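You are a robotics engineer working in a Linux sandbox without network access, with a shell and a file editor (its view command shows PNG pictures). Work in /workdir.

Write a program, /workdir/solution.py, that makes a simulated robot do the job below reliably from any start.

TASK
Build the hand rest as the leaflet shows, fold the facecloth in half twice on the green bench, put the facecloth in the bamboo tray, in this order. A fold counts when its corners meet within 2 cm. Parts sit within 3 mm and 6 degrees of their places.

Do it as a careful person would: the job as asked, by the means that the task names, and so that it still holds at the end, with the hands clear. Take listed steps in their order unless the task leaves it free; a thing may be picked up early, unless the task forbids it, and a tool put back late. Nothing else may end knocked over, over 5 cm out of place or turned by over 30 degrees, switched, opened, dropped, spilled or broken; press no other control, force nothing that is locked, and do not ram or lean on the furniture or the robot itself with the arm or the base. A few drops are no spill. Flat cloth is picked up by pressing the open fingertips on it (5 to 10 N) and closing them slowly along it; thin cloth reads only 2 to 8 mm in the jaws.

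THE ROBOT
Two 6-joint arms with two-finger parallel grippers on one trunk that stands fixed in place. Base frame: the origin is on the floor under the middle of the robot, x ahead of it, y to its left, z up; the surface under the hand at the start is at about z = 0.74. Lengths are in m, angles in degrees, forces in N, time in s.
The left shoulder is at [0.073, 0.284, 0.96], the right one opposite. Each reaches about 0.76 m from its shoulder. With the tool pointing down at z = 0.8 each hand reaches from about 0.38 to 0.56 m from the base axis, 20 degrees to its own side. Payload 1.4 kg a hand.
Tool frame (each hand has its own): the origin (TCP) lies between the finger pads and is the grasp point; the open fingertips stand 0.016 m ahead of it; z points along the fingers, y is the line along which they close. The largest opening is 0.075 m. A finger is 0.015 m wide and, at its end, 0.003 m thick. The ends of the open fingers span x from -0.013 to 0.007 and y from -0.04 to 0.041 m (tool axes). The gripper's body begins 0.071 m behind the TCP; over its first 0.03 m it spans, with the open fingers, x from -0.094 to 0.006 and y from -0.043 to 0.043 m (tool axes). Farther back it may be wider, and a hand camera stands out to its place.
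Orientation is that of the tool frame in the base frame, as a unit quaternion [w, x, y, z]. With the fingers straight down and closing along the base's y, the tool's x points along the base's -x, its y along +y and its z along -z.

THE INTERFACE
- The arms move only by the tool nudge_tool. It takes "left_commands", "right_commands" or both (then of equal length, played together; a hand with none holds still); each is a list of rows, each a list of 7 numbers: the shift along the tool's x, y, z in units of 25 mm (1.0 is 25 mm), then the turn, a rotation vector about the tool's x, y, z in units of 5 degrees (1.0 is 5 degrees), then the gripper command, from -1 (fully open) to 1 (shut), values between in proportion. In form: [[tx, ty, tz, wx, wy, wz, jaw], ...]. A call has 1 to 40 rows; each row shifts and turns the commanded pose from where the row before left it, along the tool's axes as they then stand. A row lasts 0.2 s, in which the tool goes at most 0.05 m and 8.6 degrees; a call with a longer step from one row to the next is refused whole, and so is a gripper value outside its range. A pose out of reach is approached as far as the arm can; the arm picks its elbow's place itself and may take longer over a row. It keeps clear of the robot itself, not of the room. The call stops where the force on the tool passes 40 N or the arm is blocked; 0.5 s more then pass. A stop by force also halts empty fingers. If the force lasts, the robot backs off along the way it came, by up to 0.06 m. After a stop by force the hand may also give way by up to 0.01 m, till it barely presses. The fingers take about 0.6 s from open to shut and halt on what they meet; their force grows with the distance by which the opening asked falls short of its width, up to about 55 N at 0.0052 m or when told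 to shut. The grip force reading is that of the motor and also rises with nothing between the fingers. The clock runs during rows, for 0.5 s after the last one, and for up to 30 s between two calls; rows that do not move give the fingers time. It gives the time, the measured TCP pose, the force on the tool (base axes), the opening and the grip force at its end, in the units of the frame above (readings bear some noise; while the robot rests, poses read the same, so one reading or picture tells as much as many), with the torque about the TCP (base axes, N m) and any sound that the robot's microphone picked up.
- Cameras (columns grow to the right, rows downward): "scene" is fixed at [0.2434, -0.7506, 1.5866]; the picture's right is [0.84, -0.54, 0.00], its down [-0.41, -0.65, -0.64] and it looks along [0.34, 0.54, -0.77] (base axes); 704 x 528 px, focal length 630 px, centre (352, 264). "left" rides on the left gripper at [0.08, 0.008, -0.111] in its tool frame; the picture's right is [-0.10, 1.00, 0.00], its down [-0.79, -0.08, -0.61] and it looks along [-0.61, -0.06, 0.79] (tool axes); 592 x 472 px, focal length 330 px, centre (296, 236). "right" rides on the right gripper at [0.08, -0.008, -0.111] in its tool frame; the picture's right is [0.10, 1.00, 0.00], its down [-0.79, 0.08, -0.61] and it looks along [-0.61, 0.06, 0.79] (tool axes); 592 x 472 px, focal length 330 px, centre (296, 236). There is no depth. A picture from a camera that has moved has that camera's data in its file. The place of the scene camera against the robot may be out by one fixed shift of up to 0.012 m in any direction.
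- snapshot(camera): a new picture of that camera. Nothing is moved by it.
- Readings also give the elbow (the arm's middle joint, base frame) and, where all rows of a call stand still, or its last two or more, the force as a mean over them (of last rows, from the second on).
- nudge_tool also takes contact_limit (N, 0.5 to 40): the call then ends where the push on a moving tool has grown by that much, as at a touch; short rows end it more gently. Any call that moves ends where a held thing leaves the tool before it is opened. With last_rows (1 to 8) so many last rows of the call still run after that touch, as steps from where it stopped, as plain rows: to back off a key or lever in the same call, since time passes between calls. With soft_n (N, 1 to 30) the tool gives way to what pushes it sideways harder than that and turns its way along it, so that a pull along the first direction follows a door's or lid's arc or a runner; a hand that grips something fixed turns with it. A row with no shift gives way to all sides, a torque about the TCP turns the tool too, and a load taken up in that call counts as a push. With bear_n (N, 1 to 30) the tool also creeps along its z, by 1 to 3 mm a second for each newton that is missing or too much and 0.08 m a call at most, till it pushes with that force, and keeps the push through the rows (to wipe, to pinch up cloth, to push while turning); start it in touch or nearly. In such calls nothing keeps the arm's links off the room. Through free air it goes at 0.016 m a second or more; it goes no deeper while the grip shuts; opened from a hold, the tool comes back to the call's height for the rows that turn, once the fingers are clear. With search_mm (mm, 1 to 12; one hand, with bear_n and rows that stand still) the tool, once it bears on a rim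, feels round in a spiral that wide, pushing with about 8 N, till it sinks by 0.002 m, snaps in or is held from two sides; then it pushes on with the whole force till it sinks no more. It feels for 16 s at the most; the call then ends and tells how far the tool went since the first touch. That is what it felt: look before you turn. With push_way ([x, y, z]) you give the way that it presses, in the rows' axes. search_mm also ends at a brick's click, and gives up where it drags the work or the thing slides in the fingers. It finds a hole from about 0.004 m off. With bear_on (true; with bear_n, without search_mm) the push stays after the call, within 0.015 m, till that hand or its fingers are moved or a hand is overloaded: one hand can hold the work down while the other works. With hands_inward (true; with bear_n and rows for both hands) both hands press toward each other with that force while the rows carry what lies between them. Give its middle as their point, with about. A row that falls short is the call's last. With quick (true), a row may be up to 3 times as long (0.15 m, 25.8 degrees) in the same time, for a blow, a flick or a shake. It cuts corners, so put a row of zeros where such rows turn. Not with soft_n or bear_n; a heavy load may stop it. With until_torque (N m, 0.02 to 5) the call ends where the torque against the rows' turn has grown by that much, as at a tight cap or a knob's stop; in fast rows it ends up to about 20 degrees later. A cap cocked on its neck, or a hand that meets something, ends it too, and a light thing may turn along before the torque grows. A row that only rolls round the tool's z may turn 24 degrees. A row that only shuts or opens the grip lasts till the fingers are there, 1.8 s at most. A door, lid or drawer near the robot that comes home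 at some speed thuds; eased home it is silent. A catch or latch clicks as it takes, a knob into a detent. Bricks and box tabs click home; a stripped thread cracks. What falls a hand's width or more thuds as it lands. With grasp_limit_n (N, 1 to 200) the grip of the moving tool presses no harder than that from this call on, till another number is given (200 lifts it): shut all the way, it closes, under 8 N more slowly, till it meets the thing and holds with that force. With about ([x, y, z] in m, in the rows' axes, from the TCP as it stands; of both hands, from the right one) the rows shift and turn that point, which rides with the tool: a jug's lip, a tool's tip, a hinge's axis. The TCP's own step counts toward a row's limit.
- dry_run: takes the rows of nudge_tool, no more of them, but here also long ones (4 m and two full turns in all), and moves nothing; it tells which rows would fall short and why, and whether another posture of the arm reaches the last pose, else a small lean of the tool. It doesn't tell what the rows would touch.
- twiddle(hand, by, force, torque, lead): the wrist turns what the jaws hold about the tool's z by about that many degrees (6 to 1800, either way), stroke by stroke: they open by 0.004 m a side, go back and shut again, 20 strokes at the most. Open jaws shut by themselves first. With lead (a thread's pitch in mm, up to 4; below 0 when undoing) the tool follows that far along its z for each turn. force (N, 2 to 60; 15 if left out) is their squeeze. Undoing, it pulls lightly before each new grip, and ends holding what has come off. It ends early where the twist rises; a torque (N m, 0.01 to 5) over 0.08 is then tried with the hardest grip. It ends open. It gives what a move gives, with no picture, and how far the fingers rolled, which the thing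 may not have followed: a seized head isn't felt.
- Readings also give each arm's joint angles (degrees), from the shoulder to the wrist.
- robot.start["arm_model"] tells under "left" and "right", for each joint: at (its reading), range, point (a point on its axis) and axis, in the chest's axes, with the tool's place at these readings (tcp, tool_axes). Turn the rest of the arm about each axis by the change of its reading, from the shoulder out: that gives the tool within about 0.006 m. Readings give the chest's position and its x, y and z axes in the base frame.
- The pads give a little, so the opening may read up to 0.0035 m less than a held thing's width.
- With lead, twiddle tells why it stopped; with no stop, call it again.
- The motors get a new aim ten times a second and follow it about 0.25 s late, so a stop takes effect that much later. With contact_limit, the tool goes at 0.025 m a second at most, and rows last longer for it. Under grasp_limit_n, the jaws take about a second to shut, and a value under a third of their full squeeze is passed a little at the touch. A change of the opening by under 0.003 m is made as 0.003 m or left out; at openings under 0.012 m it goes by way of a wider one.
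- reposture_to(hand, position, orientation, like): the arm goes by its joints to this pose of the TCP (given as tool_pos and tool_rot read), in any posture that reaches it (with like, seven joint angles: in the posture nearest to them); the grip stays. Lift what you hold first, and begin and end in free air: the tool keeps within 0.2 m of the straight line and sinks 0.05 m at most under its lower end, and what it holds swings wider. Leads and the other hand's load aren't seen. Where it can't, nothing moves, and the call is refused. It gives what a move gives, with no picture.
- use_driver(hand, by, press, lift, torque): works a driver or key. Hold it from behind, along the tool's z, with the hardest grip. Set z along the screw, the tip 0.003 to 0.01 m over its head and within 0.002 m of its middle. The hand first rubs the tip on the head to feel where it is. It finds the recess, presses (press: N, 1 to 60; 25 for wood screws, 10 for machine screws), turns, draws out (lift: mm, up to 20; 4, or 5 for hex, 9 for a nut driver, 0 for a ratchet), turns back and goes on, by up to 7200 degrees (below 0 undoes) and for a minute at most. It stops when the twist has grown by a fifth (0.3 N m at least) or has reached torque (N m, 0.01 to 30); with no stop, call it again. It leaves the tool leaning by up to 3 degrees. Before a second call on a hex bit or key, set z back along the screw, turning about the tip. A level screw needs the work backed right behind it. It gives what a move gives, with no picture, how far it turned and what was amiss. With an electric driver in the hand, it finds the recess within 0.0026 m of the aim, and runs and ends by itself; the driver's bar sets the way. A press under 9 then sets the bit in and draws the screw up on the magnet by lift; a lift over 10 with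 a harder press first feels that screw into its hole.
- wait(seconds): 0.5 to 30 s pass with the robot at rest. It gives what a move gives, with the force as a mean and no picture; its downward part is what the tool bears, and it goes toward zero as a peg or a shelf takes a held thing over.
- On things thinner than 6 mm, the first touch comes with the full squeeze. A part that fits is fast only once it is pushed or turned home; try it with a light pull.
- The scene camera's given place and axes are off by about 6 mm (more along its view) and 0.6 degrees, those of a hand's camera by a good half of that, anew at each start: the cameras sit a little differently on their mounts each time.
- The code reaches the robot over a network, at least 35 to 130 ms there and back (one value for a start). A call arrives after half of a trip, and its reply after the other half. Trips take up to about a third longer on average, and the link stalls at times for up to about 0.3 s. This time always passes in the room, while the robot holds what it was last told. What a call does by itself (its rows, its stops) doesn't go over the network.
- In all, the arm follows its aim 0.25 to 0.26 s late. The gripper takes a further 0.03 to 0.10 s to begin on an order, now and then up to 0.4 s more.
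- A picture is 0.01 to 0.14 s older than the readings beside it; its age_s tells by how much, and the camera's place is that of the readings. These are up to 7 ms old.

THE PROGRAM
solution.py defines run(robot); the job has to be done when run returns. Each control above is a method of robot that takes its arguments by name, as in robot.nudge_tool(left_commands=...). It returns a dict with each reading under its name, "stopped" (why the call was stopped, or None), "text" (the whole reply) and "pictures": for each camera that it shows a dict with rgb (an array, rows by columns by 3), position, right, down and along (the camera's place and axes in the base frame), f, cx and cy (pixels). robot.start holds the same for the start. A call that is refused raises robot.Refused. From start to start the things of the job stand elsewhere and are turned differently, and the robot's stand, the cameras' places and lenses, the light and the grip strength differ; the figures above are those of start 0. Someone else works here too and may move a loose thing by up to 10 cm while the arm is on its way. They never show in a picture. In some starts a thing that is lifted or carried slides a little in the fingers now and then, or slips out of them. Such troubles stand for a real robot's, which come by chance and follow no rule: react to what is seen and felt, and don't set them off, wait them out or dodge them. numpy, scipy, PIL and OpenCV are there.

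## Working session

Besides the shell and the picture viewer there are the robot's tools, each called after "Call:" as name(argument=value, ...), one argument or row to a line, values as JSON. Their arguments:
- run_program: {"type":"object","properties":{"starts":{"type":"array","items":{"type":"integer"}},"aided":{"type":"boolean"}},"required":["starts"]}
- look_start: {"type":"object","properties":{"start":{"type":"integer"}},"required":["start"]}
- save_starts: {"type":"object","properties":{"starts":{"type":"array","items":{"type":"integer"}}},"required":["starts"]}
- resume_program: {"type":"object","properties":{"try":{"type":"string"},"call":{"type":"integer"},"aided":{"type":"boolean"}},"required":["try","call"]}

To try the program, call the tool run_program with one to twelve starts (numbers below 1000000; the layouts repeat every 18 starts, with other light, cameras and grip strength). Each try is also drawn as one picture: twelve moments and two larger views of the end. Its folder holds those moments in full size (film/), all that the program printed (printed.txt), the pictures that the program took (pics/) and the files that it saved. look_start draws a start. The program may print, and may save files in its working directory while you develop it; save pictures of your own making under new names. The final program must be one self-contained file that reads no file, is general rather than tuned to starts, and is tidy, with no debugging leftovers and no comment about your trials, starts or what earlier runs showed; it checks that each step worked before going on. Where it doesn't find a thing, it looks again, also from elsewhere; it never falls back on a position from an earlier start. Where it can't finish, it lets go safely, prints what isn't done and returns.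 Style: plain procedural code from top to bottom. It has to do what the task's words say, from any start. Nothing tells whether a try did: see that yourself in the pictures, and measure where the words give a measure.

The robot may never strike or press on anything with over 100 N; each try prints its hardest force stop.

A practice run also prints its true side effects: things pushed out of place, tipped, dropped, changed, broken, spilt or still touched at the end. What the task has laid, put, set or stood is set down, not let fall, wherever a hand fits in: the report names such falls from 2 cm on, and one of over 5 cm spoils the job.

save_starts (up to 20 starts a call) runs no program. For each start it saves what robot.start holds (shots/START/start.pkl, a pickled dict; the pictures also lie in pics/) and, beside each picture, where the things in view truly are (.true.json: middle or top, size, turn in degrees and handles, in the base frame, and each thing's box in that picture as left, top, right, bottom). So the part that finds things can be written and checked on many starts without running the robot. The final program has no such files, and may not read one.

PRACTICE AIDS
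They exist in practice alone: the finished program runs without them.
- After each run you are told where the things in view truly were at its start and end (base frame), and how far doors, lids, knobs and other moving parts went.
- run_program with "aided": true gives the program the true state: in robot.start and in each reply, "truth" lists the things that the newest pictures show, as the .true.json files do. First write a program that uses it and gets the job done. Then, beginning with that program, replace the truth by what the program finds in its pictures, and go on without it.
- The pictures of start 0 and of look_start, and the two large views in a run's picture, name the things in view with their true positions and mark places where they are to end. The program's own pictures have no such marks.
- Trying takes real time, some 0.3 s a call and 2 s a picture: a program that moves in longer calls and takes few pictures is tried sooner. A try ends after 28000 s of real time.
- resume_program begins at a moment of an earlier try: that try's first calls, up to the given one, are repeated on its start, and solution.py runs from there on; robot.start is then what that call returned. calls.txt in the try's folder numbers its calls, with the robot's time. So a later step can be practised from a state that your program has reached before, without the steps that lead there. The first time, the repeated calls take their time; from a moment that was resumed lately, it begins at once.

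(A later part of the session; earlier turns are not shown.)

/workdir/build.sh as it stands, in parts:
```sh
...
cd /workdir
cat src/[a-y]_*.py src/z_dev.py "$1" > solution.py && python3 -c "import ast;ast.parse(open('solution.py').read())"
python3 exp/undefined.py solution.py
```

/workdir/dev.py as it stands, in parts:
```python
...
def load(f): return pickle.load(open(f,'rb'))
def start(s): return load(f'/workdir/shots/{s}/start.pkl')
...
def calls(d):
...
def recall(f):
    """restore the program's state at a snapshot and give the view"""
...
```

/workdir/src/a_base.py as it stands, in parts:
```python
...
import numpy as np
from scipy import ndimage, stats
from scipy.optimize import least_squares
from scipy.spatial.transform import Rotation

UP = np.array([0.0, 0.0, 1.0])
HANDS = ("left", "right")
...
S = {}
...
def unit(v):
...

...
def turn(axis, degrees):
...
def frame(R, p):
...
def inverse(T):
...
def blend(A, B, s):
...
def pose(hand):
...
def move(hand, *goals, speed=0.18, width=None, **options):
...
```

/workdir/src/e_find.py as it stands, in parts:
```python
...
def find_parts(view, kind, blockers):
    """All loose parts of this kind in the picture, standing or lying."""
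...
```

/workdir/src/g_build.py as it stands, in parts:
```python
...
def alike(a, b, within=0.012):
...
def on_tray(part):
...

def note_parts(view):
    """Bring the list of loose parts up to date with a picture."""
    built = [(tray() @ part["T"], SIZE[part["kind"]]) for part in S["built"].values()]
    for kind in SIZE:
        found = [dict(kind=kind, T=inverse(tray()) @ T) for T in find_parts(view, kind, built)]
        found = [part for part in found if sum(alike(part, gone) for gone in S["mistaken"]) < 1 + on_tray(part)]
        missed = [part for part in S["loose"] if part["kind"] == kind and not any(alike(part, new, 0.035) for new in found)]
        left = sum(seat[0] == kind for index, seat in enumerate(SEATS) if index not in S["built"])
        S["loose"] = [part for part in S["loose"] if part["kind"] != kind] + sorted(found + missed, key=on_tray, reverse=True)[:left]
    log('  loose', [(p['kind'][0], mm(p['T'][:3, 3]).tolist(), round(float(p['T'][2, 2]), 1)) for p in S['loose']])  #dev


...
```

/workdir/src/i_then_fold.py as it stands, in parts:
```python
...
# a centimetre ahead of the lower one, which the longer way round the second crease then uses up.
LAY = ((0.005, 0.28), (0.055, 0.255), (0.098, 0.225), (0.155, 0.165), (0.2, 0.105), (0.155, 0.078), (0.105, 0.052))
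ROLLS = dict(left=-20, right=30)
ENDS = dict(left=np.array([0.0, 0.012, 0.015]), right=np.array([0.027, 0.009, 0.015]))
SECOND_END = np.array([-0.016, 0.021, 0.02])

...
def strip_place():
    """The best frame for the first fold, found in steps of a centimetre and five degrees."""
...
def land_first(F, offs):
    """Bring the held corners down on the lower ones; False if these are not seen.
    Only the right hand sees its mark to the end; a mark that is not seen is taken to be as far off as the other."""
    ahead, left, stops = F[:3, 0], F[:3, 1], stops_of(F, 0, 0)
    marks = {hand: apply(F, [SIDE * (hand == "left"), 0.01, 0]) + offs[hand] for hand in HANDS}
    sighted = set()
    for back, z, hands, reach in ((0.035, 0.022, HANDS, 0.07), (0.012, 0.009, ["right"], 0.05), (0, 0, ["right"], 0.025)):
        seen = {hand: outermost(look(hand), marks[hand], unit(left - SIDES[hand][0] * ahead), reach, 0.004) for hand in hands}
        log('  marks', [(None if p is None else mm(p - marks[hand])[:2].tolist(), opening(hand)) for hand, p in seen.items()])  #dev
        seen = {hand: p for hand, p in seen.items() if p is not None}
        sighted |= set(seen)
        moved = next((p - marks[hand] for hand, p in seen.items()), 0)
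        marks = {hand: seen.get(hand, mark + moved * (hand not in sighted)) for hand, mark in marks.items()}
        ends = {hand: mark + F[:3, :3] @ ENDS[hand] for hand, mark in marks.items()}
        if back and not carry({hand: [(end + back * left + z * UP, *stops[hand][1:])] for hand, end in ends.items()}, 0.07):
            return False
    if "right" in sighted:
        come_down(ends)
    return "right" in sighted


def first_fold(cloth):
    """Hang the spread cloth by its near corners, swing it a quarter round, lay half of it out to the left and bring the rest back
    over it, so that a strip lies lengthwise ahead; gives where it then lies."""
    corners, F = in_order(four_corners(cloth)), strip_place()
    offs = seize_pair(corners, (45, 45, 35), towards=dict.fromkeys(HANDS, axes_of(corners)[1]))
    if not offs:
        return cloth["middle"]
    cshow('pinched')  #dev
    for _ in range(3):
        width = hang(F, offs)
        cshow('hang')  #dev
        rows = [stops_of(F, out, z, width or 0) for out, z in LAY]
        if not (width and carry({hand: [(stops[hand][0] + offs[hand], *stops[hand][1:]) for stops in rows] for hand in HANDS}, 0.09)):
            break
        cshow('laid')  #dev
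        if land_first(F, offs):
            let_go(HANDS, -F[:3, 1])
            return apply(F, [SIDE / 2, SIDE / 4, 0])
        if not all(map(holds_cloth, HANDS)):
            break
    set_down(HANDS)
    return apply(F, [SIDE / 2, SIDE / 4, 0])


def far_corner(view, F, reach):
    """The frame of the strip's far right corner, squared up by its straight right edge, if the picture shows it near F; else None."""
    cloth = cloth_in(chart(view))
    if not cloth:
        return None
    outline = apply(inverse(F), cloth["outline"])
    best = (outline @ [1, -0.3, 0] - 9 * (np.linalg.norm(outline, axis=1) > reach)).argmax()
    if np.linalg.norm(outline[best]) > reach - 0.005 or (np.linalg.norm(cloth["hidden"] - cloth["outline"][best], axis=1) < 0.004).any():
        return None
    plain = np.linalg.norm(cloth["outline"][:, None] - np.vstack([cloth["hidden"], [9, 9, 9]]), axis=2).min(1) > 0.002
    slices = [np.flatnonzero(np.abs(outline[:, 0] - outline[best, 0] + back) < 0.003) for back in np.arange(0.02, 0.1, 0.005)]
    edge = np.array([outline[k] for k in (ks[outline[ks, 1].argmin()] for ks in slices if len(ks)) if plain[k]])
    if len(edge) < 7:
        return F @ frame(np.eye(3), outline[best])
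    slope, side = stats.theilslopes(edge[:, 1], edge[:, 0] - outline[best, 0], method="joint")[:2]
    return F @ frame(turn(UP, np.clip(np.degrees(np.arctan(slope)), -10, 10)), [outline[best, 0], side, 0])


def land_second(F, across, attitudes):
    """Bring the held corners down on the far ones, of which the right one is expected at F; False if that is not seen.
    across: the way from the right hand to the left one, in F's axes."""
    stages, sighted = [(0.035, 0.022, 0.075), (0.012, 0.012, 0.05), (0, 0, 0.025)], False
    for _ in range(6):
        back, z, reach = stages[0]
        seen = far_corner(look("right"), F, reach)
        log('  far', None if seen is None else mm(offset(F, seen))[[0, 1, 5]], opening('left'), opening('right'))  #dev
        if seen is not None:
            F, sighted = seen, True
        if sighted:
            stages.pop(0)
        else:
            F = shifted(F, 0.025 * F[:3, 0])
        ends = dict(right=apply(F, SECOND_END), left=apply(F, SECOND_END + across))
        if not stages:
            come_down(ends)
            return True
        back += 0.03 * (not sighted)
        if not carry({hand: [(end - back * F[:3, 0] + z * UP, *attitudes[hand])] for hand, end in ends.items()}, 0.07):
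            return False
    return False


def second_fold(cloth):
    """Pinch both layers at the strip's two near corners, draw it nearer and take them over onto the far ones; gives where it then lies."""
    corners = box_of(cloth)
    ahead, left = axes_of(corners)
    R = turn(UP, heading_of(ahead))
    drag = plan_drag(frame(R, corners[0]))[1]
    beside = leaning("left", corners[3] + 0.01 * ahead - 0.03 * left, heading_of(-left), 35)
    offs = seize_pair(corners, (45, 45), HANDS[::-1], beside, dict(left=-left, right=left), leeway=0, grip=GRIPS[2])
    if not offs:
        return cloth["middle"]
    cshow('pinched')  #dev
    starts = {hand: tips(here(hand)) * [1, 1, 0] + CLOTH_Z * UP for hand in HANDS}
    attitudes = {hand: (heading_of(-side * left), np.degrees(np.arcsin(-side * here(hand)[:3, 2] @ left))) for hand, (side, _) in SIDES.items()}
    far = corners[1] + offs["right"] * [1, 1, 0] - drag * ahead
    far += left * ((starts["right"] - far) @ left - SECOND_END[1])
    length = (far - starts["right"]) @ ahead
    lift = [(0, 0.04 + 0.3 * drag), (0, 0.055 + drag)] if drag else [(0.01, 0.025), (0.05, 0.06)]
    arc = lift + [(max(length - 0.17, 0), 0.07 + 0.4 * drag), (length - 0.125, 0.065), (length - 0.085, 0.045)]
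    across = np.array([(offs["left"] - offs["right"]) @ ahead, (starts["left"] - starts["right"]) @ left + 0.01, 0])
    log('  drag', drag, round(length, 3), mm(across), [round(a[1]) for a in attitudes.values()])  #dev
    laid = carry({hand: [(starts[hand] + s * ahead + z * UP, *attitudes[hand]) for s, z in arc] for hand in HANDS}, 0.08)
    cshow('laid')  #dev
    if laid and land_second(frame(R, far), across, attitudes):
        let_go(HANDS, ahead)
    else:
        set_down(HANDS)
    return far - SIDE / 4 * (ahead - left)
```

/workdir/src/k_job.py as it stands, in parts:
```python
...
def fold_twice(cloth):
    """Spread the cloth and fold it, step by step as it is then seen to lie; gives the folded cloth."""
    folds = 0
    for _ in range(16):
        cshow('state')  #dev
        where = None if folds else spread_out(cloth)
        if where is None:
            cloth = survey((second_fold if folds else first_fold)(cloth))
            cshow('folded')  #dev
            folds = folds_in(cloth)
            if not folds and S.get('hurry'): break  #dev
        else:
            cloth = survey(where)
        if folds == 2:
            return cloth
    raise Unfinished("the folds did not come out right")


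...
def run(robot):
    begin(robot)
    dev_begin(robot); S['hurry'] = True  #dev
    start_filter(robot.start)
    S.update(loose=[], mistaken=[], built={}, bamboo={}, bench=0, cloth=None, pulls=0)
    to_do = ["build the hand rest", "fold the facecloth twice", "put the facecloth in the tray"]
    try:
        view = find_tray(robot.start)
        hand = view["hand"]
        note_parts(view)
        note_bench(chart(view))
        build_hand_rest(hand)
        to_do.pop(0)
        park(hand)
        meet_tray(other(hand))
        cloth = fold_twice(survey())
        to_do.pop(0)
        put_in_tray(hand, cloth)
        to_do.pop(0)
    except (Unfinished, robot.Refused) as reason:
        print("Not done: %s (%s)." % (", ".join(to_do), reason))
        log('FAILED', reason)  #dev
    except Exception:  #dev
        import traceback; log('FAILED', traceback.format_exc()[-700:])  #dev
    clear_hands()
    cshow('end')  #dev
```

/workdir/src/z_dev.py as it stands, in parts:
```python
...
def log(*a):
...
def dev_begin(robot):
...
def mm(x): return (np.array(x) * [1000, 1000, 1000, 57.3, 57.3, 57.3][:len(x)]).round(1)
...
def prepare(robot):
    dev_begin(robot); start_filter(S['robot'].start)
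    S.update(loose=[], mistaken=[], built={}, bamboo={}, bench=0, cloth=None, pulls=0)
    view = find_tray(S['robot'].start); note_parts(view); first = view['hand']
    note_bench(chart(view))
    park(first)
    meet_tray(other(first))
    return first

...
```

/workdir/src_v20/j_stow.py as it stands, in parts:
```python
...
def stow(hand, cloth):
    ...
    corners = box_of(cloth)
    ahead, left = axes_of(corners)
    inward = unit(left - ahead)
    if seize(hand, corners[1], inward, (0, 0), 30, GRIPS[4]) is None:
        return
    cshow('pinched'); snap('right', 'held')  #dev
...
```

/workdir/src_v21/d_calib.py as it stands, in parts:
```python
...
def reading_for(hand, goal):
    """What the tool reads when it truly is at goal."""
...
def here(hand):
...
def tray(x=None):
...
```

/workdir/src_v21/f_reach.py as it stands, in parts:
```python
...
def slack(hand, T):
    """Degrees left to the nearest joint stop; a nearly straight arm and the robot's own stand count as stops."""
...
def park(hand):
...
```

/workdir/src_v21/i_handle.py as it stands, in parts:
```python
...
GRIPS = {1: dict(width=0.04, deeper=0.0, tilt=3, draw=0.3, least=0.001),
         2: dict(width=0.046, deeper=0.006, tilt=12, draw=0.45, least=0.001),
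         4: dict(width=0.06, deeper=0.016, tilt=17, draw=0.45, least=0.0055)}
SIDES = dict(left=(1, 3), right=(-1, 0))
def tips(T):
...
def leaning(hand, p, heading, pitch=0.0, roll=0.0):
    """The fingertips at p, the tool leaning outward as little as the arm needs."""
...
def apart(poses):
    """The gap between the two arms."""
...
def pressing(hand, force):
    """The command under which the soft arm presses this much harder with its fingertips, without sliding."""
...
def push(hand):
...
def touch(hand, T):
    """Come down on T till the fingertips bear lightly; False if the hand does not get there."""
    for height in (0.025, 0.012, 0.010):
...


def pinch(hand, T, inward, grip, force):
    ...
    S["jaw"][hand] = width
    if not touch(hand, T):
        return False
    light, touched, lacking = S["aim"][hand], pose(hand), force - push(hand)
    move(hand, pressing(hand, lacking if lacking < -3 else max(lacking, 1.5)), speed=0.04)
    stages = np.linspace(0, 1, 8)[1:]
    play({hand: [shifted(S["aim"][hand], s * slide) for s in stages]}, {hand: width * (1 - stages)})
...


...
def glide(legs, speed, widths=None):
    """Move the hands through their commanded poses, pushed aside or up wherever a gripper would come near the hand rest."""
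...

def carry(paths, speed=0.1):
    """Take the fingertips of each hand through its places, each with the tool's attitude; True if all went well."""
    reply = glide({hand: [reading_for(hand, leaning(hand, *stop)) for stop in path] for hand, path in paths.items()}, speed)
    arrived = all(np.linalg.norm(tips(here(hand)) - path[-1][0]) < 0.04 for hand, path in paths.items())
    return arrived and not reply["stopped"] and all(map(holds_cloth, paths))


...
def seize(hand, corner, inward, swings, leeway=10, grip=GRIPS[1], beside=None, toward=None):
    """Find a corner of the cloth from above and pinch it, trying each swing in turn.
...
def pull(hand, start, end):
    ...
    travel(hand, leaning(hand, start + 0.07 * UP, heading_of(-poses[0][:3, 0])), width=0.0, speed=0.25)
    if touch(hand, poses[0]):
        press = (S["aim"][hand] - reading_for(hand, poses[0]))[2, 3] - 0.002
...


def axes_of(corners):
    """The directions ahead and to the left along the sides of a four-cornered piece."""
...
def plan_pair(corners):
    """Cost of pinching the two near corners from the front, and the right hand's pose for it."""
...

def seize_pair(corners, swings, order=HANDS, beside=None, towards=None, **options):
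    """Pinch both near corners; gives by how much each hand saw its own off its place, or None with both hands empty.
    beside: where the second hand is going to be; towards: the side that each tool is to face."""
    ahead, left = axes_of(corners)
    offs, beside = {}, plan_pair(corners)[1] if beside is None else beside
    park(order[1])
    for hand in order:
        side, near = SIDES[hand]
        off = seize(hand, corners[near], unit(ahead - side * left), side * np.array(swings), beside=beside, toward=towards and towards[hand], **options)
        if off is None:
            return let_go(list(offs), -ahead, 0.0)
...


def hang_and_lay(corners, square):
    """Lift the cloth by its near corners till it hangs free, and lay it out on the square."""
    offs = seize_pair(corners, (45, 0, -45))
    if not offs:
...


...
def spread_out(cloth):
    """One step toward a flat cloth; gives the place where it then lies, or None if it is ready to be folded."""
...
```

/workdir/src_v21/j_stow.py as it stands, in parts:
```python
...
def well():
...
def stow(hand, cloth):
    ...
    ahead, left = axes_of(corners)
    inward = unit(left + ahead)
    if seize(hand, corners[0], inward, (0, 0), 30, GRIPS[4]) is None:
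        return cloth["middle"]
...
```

```bash
cd /workdir; python3 - <<'EOF'
def sub(f, a, b):
    s=open(f).read(); assert s.count(a)==1, (f,a,s.count(a)); open(f,'w').write(s.replace(a,b))
sub('src/a_base.py','from scipy import ndimage, stats\n','from scipy import ndimage\n')
sub('src/a_base.py','from scipy.spatial.transform import Rotation\n','from scipy.spatial.transform import Rotation\nfrom scipy.stats import theilslopes\n')
f='src/i_then_fold.py'
sub(f,'stats.theilslopes','theilslopes')
sub(f,'(0.155, 0.078), (0.105, 0.052))','(0.155, 0.09), (0.105, 0.075))')
sub(f,'ENDS = dict(left=np.array([0.0, 0.012, 0.015]), right=np.array([0.027, 0.009, 0.015]))','ENDS = dict(left=np.array([0.0, 0.017, 0.015]), right=np.array([0.027, 0.009, 0.015]))')
sub(f,'SECOND_END = np.array([-0.016, 0.021, 0.02])','SECOND_END = np.array([-0.028, 0.021, 0.02])')
sub(f,'((0.035, 0.022, HANDS, 0.07), (0.012, 0.009, ["right"], 0.05), (0, 0, ["right"], 0.025))','((0.03, 0.04, HANDS, 0.07), (0.009, 0.016, ["right"], 0.05), (0, 0, ["right"], 0.025))')
sub(f,'[(0.035, 0.022, 0.075), (0.012, 0.012, 0.05), (0, 0, 0.025)], False','[(0.03, 0.06, 0.085), (0.01, 0.026, 0.05), (0, 0, 0.025)], False')
sub(f,'''        back += 0.03 * (not sighted)
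''','''        back += 0.035 * (not sighted)
''')
sub(f,'''    far = corners[1] + offs["right"] * [1, 1, 0] - drag * ahead
''','''    far = corners[1] + offs["right"] * [1, 1, 0] - max(drag - 0.03, 0) * ahead
''')
sub(f,'''    arc = lift + [(max(length - 0.17, 0), 0.07 + 0.4 * drag), (length - 0.125, 0.065), (length - 0.085, 0.045)]
''','''    arc = lift + [(max(length - 0.19, 0), 0.075 + 0.35 * drag), (length - 0.14, 0.1), (length - 0.095, 0.1)]
''')
h='src/i_handle.py'
sub(h,'''    """Come down on T till the fingertips bear lightly; False if the hand does not get there."""''',
'''    """Come down on T till the fingertips bear lightly; gives the command under which they would just not, or None if they do not get there."""''')
sub(h,'''        return False
    free = push(hand)
''','''        return None
    free, sag = push(hand), inverse(pose(hand)) @ S["aim"][hand]
''')
sub(h,'''            break
    return True


def pinch''','''            break
    return pose(hand) @ sag


def pinch''')
sub(h,'''    if not touch(hand, T):
        return False
    light, touched, lacking = S["aim"][hand], pose(hand), force - push(hand)
    move(hand, pressing(hand, lacking if lacking < -3 else max(lacking, 1.5)), speed=0.04)
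''','''    unloaded = touch(hand, T)
    if unloaded is None:
        return False
    log('  touched', hand, mm(tips(here(hand)) - tips(T)), round(push(hand), 1))  #dev
    light, touched, lacking = S["aim"][hand], pose(hand), force - push(hand)
    if lacking > 0:
        move(hand, pressing(hand, max(lacking, 1.5)), speed=0.04)
    elif lacking < -2:
        light = blend(unloaded, light, force / push(hand))
        move(hand, light, speed=0.04)
''')
sub(h,'    if touch(hand, poses[0]):','    if touch(hand, poses[0]) is not None:')
sub(h,'''def carry(paths, speed=0.1):
    """Take the fingertips of each hand through its places, each with the tool's attitude; True if all went well."""
    reply = glide({hand: [reading_for(hand, leaning(hand, *stop)) for stop in path] for hand, path in paths.items()}, speed)
''','''def make_room(poses):
    """The commands for these poses, with two tools tilted away from each other about their fingertips as far as the arms need."""
    commands = {hand: reading_for(hand, T) for hand, T in poses.items()}
    for tilt in range(3, 25, 3):
        if len(poses) < 2 or apart(commands) > 0.006:
            break
        for hand, T in poses.items():
            R = turn(np.cross(UP, tips(poses["left"]) - tips(poses["right"])), SIDES[hand][0] * tilt)
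            tilted = frame(R, tips(T) - R @ tips(T)) @ T
            if slack(hand, tilted) > 2:
                commands[hand] = reading_for(hand, tilted)
    if tilt > 3: log('  room', tilt - 3, round(1000 * apart(commands)))  #dev
    return commands


def carry(paths, speed=0.1):
    """Take the fingertips of each hand through its places, each with the tool's attitude; True if all went well."""
    stages = [make_room({hand: leaning(hand, *stop) for hand, stop in zip(paths, stops)}) for stops in zip(*paths.values())]
    reply = glide({hand: [stage[hand] for stage in stages] for hand in paths}, speed)
''')
sub(h,'2: dict(width=0.046, deeper=0.006, tilt=12, draw=0.45, least=0.001)','2: dict(width=0.046, deeper=0.006, tilt=12, draw=0.45, least=0.0029)')
j='src/j_stow.py'
sub(j,'inward = unit(left + ahead)','inward = unit(left - ahead)')
sub(j,'seize(hand, corners[0]','seize(hand, corners[1]')
g='src/g_build.py'
sub(g,'''        found = [dict(kind=kind, T=inverse(tray()) @ T) for T in find_parts(view, kind, built)]
        found = [part for part in found if sum(alike(part, gone) for gone in S["mistaken"]) < 1 + on_tray(part)]
''','''        found = list(filter(believable, [dict(kind=kind, T=inverse(tray()) @ T, eye=view["T"][:3, 3]) for T in find_parts(view, kind, built)]))
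''')
sub(g,'''def note_parts(view):''','''def believable(part):
    """What looks like a part off the tray counts once it is seen from two sides; nothing counts that near looks have belied twice."""
    twice = any(alike(part, old, 0.008) and np.linalg.norm(part["eye"] - old["eye"]) > 0.06 for old in S["glimpsed"])
    S["glimpsed"].append(dict(part))
    return (on_tray(part) or twice) and sum(alike(part, gone) for gone in S["mistaken"]) < 2


def note_parts(view):''')
sub('src/k_job.py','mistaken=[], ','glimpsed=[], mistaken=[], ')
sub('src/z_dev.py','mistaken=[], ','glimpsed=[], mistaken=[], ')
sub('dev.py','mistaken=[],','glimpsed=[],mistaken=[],')
sub('src/k_job.py',"""    dev_begin(robot); S['hurry'] = True  #dev
""","""    dev_begin(robot); S['hurry'] = True; dev_group()  #dev
""")
EOF
grep -h "shut" runs/034_*/log.txt runs/035_*/log.txt | awk '{print $(NF)}' | wc -l; python3 exp/p1.py 034,035 46 2>&1 | cut -c1-170 | head -50
```

```text
219
46 l 034/0 367 8.9 10.1 6.3 5.6 [-0.0, 0.0, -0.0] [20.0, -6.0, -1.0] 4.0 38 
46 l 034/12 489 11.5 -1.0 2.4 0.6 [13.0, -7.0, 7.0] [19.0, -0.0, -2.0] 4.8 41 
46 l 034/19 345 15.8 0.3 2.5 3.1 [7.0, -8.0, 3.0] [24.0, 0.0, -1.0] 2.6 41 
46 l 034/22 368 11.4 1.1 2.5 2.9 [7.0, -3.0, 1.0] [22.0, -6.0, 4.0] 5.4 40 
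46 l 034/23 491 10.8 0.8 4.6 3.8 [5.0, -4.0, 1.0] [22.0, -5.0, 3.0] 5.9 42 
46 l 034/3 330 13.3 -1.4 2.4 0.8 [18.0, -18.0, 14.0] [23.0, -2.0, 1.0] 2.4 44 
46 l 034/33 485 16.8 1.7 2.2 0.7 [21.0, -9.0, 11.0] [20.0, 2.0, -1.0] 6.0 45 
46 l 034/8 340 14.9 10.7 2.4 2.1 [0.0, -1.0, 1.0] [37.0, -12.0, 5.0] 3.5 39 
46 l 035/36 572 7.2 11.5 6.8 6.3 [-0.0, 0.0, -0.0] [22.0, -6.0, -1.0] 4.2 37 
46 l 035/37 580 18.6 -0.8 0.1 0.1 [36.0, -14.0, 21.0] [22.0, 5.0, 0.0] 1.9 41 
46 l 035/39 481 4.1 6.0 11.0 11.4 [-2.0, 2.0, -3.0] [12.0, 0.0, -2.0] 3.7 39 
46 l 035/40 483 15.9 1.2 0.8 0.5 [21.0, -6.0, 7.0] [19.0, 1.0, -1.0] 3.3 35 
46 l 035/41 584 14.1 -0.6 1.0 1.4 [18.0, -5.0, 6.0] [21.0, 4.0, -0.0] 2.5 35 
46 l 035/48 492 9.0 8.8 11.6 12.2 [-0.0, -0.0, -1.0] [8.0, 0.0, -2.0] 2.6 40 
46 l 035/50 446 13.1 -0.2 3.1 1.8 [20.0, -18.0, 18.0] [14.0, -0.0, -2.0] 2.0 41 
46 l 035/50 509 6.7 7.5 8.7 9.3 [-0.0, -0.0, -0.0] [14.0, 2.0, -2.0] 6.6 44 
46 l 035/52 506 15.5 -1.0 0.7 0.5 [22.0, -23.0, 16.0] [20.0, -2.0, -2.0] 2.9 37 
46 r 034/0 349 9.8 9.9 1.3 0.9 [-1.0, -0.0, -0.0] [8.0, 11.0, 7.0] 3.2 34 STOP
46 r 034/12 473 4.3 6.6 5.2 5.7 [-1.0, -0.0, -0.0] [19.0, 11.0, 1.0] 3.8 30 
46 r 034/14 262 5.5 3.9 6.2 6.0 [-0.0, -0.0, 0.0] [18.0, 8.0, 1.0] 4.6 34 
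46 r 034/16 326 6.1 4.8 4.7 5.7 [-1.0, -0.0, -0.0] [18.0, 7.0, 0.0] 4.6 31 
46 r 034/19 327 4.0 7.1 4.3 8.4 [-1.0, -1.0, -1.0] [15.0, 8.0, -0.0] 3.7 29 
46 r 034/2 306 9.1 9.7 6.2 6.6 [-0.0, -0.0, -0.0] [20.0, 10.0, -1.0] 5.3 31 
46 r 034/22 351 2.6 9.0 8.3 8.4 [-2.0, -0.0, -1.0] [11.0, 4.0, -1.0] 3.8 33 
46 r 034/23 472 3.8 7.3 6.1 5.7 [-1.0, -0.0, -0.0] [16.0, 4.0, -0.0] 5.5 33 
46 r 034/29 364 4.5 6.4 5.2 5.4 [-1.0, -0.0, -0.0] [16.0, 7.0, -0.0] 4.2 35 
46 r 034/3 313 8.5 7.5 7.8 6.9 [-1.0, -0.0, -0.0] [19.0, 8.0, -0.0] 3.6 33 
46 r 034/33 468 5.1 5.6 6.3 5.7 [0.0, -0.0, -0.0] [16.0, 12.0, 1.0] 7.2 33 
46 r 034/8 321 5.3 6.3 4.9 4.5 [-1.0, 0.0, -0.0] [19.0, 10.0, 0.0] 3.2 35 
46 r 035/36 555 7.7 12.4 0.6 1.8 [0.0, -0.0, -0.0] [4.0, 8.0, 6.0] 3.3 33 STOP
46 r 035/37 562 4.7 6.1 6.3 7.8 [-0.0, -0.0, -0.0] [16.0, 14.0, 2.0] 7.4 26 
46 r 035/39 463 4.3 6.5 7.4 7.3 [-0.0, -0.0, -1.0] [16.0, 8.0, -0.0] 6.8 29 
46 r 035/40 465 8.4 6.2 4.2 5.4 [-2.0, 1.0, -0.0] [17.0, 16.0, 1.0] 3.5 33 
46 r 035/41 567 5.2 7.0 5.1 4.9 [-0.0, -0.0, -0.0] [14.0, 12.0, 0.0] 4.6 32 
46 r 035/48 475 8.0 4.2 7.4 7.3 [0.0, -1.0, 0.0] [21.0, 8.0, 0.0] 4.4 26 
46 r 035/50 429 8.0 6.0 6.1 6.1 [-0.0, -0.0, -0.0] [21.0, 12.0, 0.0] 4.8 34 
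46 r 035/50 491 3.8 6.9 8.2 9.7 [0.0, -1.0, -1.0] [15.0, 9.0, 2.0] 5.2 30 
46 r 035/51 586 6.0 7.1 4.5 5.5 [-0.0, -1.0, -1.0] [18.0, 11.0, -3.0] 3.6 33 
46 r 035/51 629 6.2 5.6 6.2 6.5 [0.0, -0.0, 0.0] [17.0, 12.0, 0.0] 3.9 33 
46 r 035/51 674 3.8 7.1 6.8 6.0 [0.0, 1.0, -1.0] [12.0, 7.0, -2.0] 6.9 34 
46 r 035/51 721 4.5 8.1 7.1 7.0 [-1.0, 0.0, -1.0] [12.0, 6.0, -4.0] 7.5 34 
46 r 035/51 767 5.1 6.1 4.5 5.1 [-1.0, -0.0, -0.0] [19.0, 10.0, -1.0] 3.6 33 
46 r 035/51 812 6.5 8.1 5.4 3.6 [-0.0, -0.0, -0.0] [17.0, 11.0, -3.0] 2.1 33 
46 r 035/51 857 6.6 7.5 5.0 5.9 [-0.0, -0.0, -0.0] [17.0, 10.0, -2.0] 2.7 33 
46 r 035/52 489 5.4 6.0 4.1 4.0 [-0.0, -0.0, -0.0] [21.0, 7.0, 0.0] 2.9 31 
40 147 empty 3 stops 0 force [ 1.3  5.6  7.1  9.1 12. ] open [2.3  2.55 3.2  4.2  6.62]
46 45 empty 0 stops 2 force [-1.4 -0.4  6.3  9.8 12.4] open [2.16 3.2  3.8  5.2  7.14]
60 27 empty 0 stops 2 force [ 5.3  6.   7.4 10.2 10.6] open [2.13 3.45 6.5  7.4  8.07]
```

```bash
cd /workdir; python3 - <<'EOF'
def sub(f, a, b):
    s=open(f).read(); assert s.count(a)==1, (f,a,s.count(a)); open(f,'w').write(s.replace(a,b))
h='src/i_handle.py'
sub(h,'''def seize_pair(corners, swings, order=HANDS, beside=None, towards=None, **options):
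    """Pinch both near corners; gives by how much each hand saw its own off its place, or None with both hands empty.
    beside: where the second hand is going to be; towards: the side that each tool is to face."""
    ahead, left = axes_of(corners)
    offs, beside = {}, plan_pair(corners)[1] if beside is None else beside
    park(order[1])
    for hand in order:
        side, near = SIDES[hand]
        off = seize(hand, corners[near], unit(ahead - side * left), side * np.array(swings), beside=beside, toward=towards and towards[hand], **options)
''','''def seize_pair(corners, swings, beside, **options):
    """Pinch both near corners; gives by how much each hand saw its own off its place, or None with both hands empty.
    beside: where the second hand is going to be; options: how each hand is to pinch, in the order of the hands."""
    ahead, left = axes_of(corners)
    offs = {}
    park(list(options)[1])
    for hand in options:
        side, near = SIDES[hand]
        off = seize(hand, corners[near], unit(ahead - side * left), side * np.array(swings), beside=beside, **options[hand])
''')
sub(h,'offs = seize_pair(corners, (45, 0, -45))','offs = seize_pair(corners, (45, 0, -45), plan_pair(corners)[1], left={}, right={})')
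f='src/i_then_fold.py'
sub(f,'''    offs = seize_pair(corners, (45, 45, 35), towards=dict.fromkeys(HANDS, axes_of(corners)[1]))
''','''    options = dict(toward=axes_of(corners)[1])
    offs = seize_pair(corners, (45, 45, 35), plan_pair(corners)[1], left=options, right=options)
''')
sub(f,'''    offs = seize_pair(corners, (45, 45), HANDS[::-1], beside, dict(left=-left, right=left), leeway=0, grip=GRIPS[2])
''','''    offs = seize_pair(corners, (45, 45, 45), beside, right=dict(toward=left, leeway=0, grip=GRIPS[2]),
                      left=dict(toward=-left, leeway=0, grip=dict(GRIPS[2], least=0.001)))
''')
sub(f,'np.array([0.0, 0.017, 0.015])','np.array([0.0, 0.016, 0.015])')
sub('src/k_job.py','''        where = None if folds else spread_out(cloth)
''','''        where = None if folds else spread_out(cloth)
        S['tries'] = S.get('tries', 0) + (where is None)  #dev
        if S['tries'] > 3 and S.get('hurry'): break  #dev
''')
open('src/z_dev.py','a').write('''
def dev_group():
    g = 'AB'[int(round(10 * (S['now']['left_joint angles'][0] + S['now']['right_joint angles'][1]))) % 2]
    log('GROUP', g)
    if g == 'A': ENDS.update(left=np.array([-0.001, 0.019, 0.015]), right=np.array([0.025, 0.003, 0.015]))
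''')
EOF
./build.sh exp/none.py; python3 - <<'EOF'
import pickle
for s in range(18):
    try: r=pickle.load(open(f'/workdir/shots/{s}/start.pkl','rb'))
    except Exception as e: continue
    print(s,'AB'[int(round(10*(r['left_joint angles'][0]+r['right_joint angles'][1])))%2],end='; ')
EOF
cat > exp/k52.py <<'EOF'
exec(open('/workdir/dev.py').read())
import time
r,v=recall(sorted(glob.glob('/workdir/runs/035_start44/snap_*left_hover*'))[-1])
def log(*a): print(*a)
for run in ('035_start44','035_start36','035_start37','035_start48'):
    r,v=recall(sorted(glob.glob(f'/workdir/runs/{run}/snap_*hover*'))[2]); t=time.time(); strip_place(); print(time.time()-t)
cs=[c for c in calls('/workdir/runs/035_start44') if 'other arm' in c['reply']['text']]
r,v=recall(sorted(glob.glob('/workdir/runs/035_start44/snap_*left_hover*'))[-1])
S['now']=cs[0]['reply']; P={h:here(h) for h in HANDS}; print(apart({h:pose(h) for h in HANDS})); make_room(P)
EOF
python3 exp/k52.py
```

```text
0 A; 1 B; 2 B; 3 B; 4 A; 5 B; 6 B; 7 A; 8 A; 9 A; 10 B; 11 B; 12 A; 13 B; 14 A; 15 A; 16 A; 17 A; strip [32  8  1] 217 [80.08   0.105]
3.2519023418426514
strip [30 -3  1] 159 [32.853  0.06 ]
1.846480131149292
strip [30 16  1] 251 [116.469   0.12 ]
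2.2407376766204834
strip [32  2  1] 205 [55.92  0.09]
2.9516685009002686
-0.020129278042189183
  room 6 14
```

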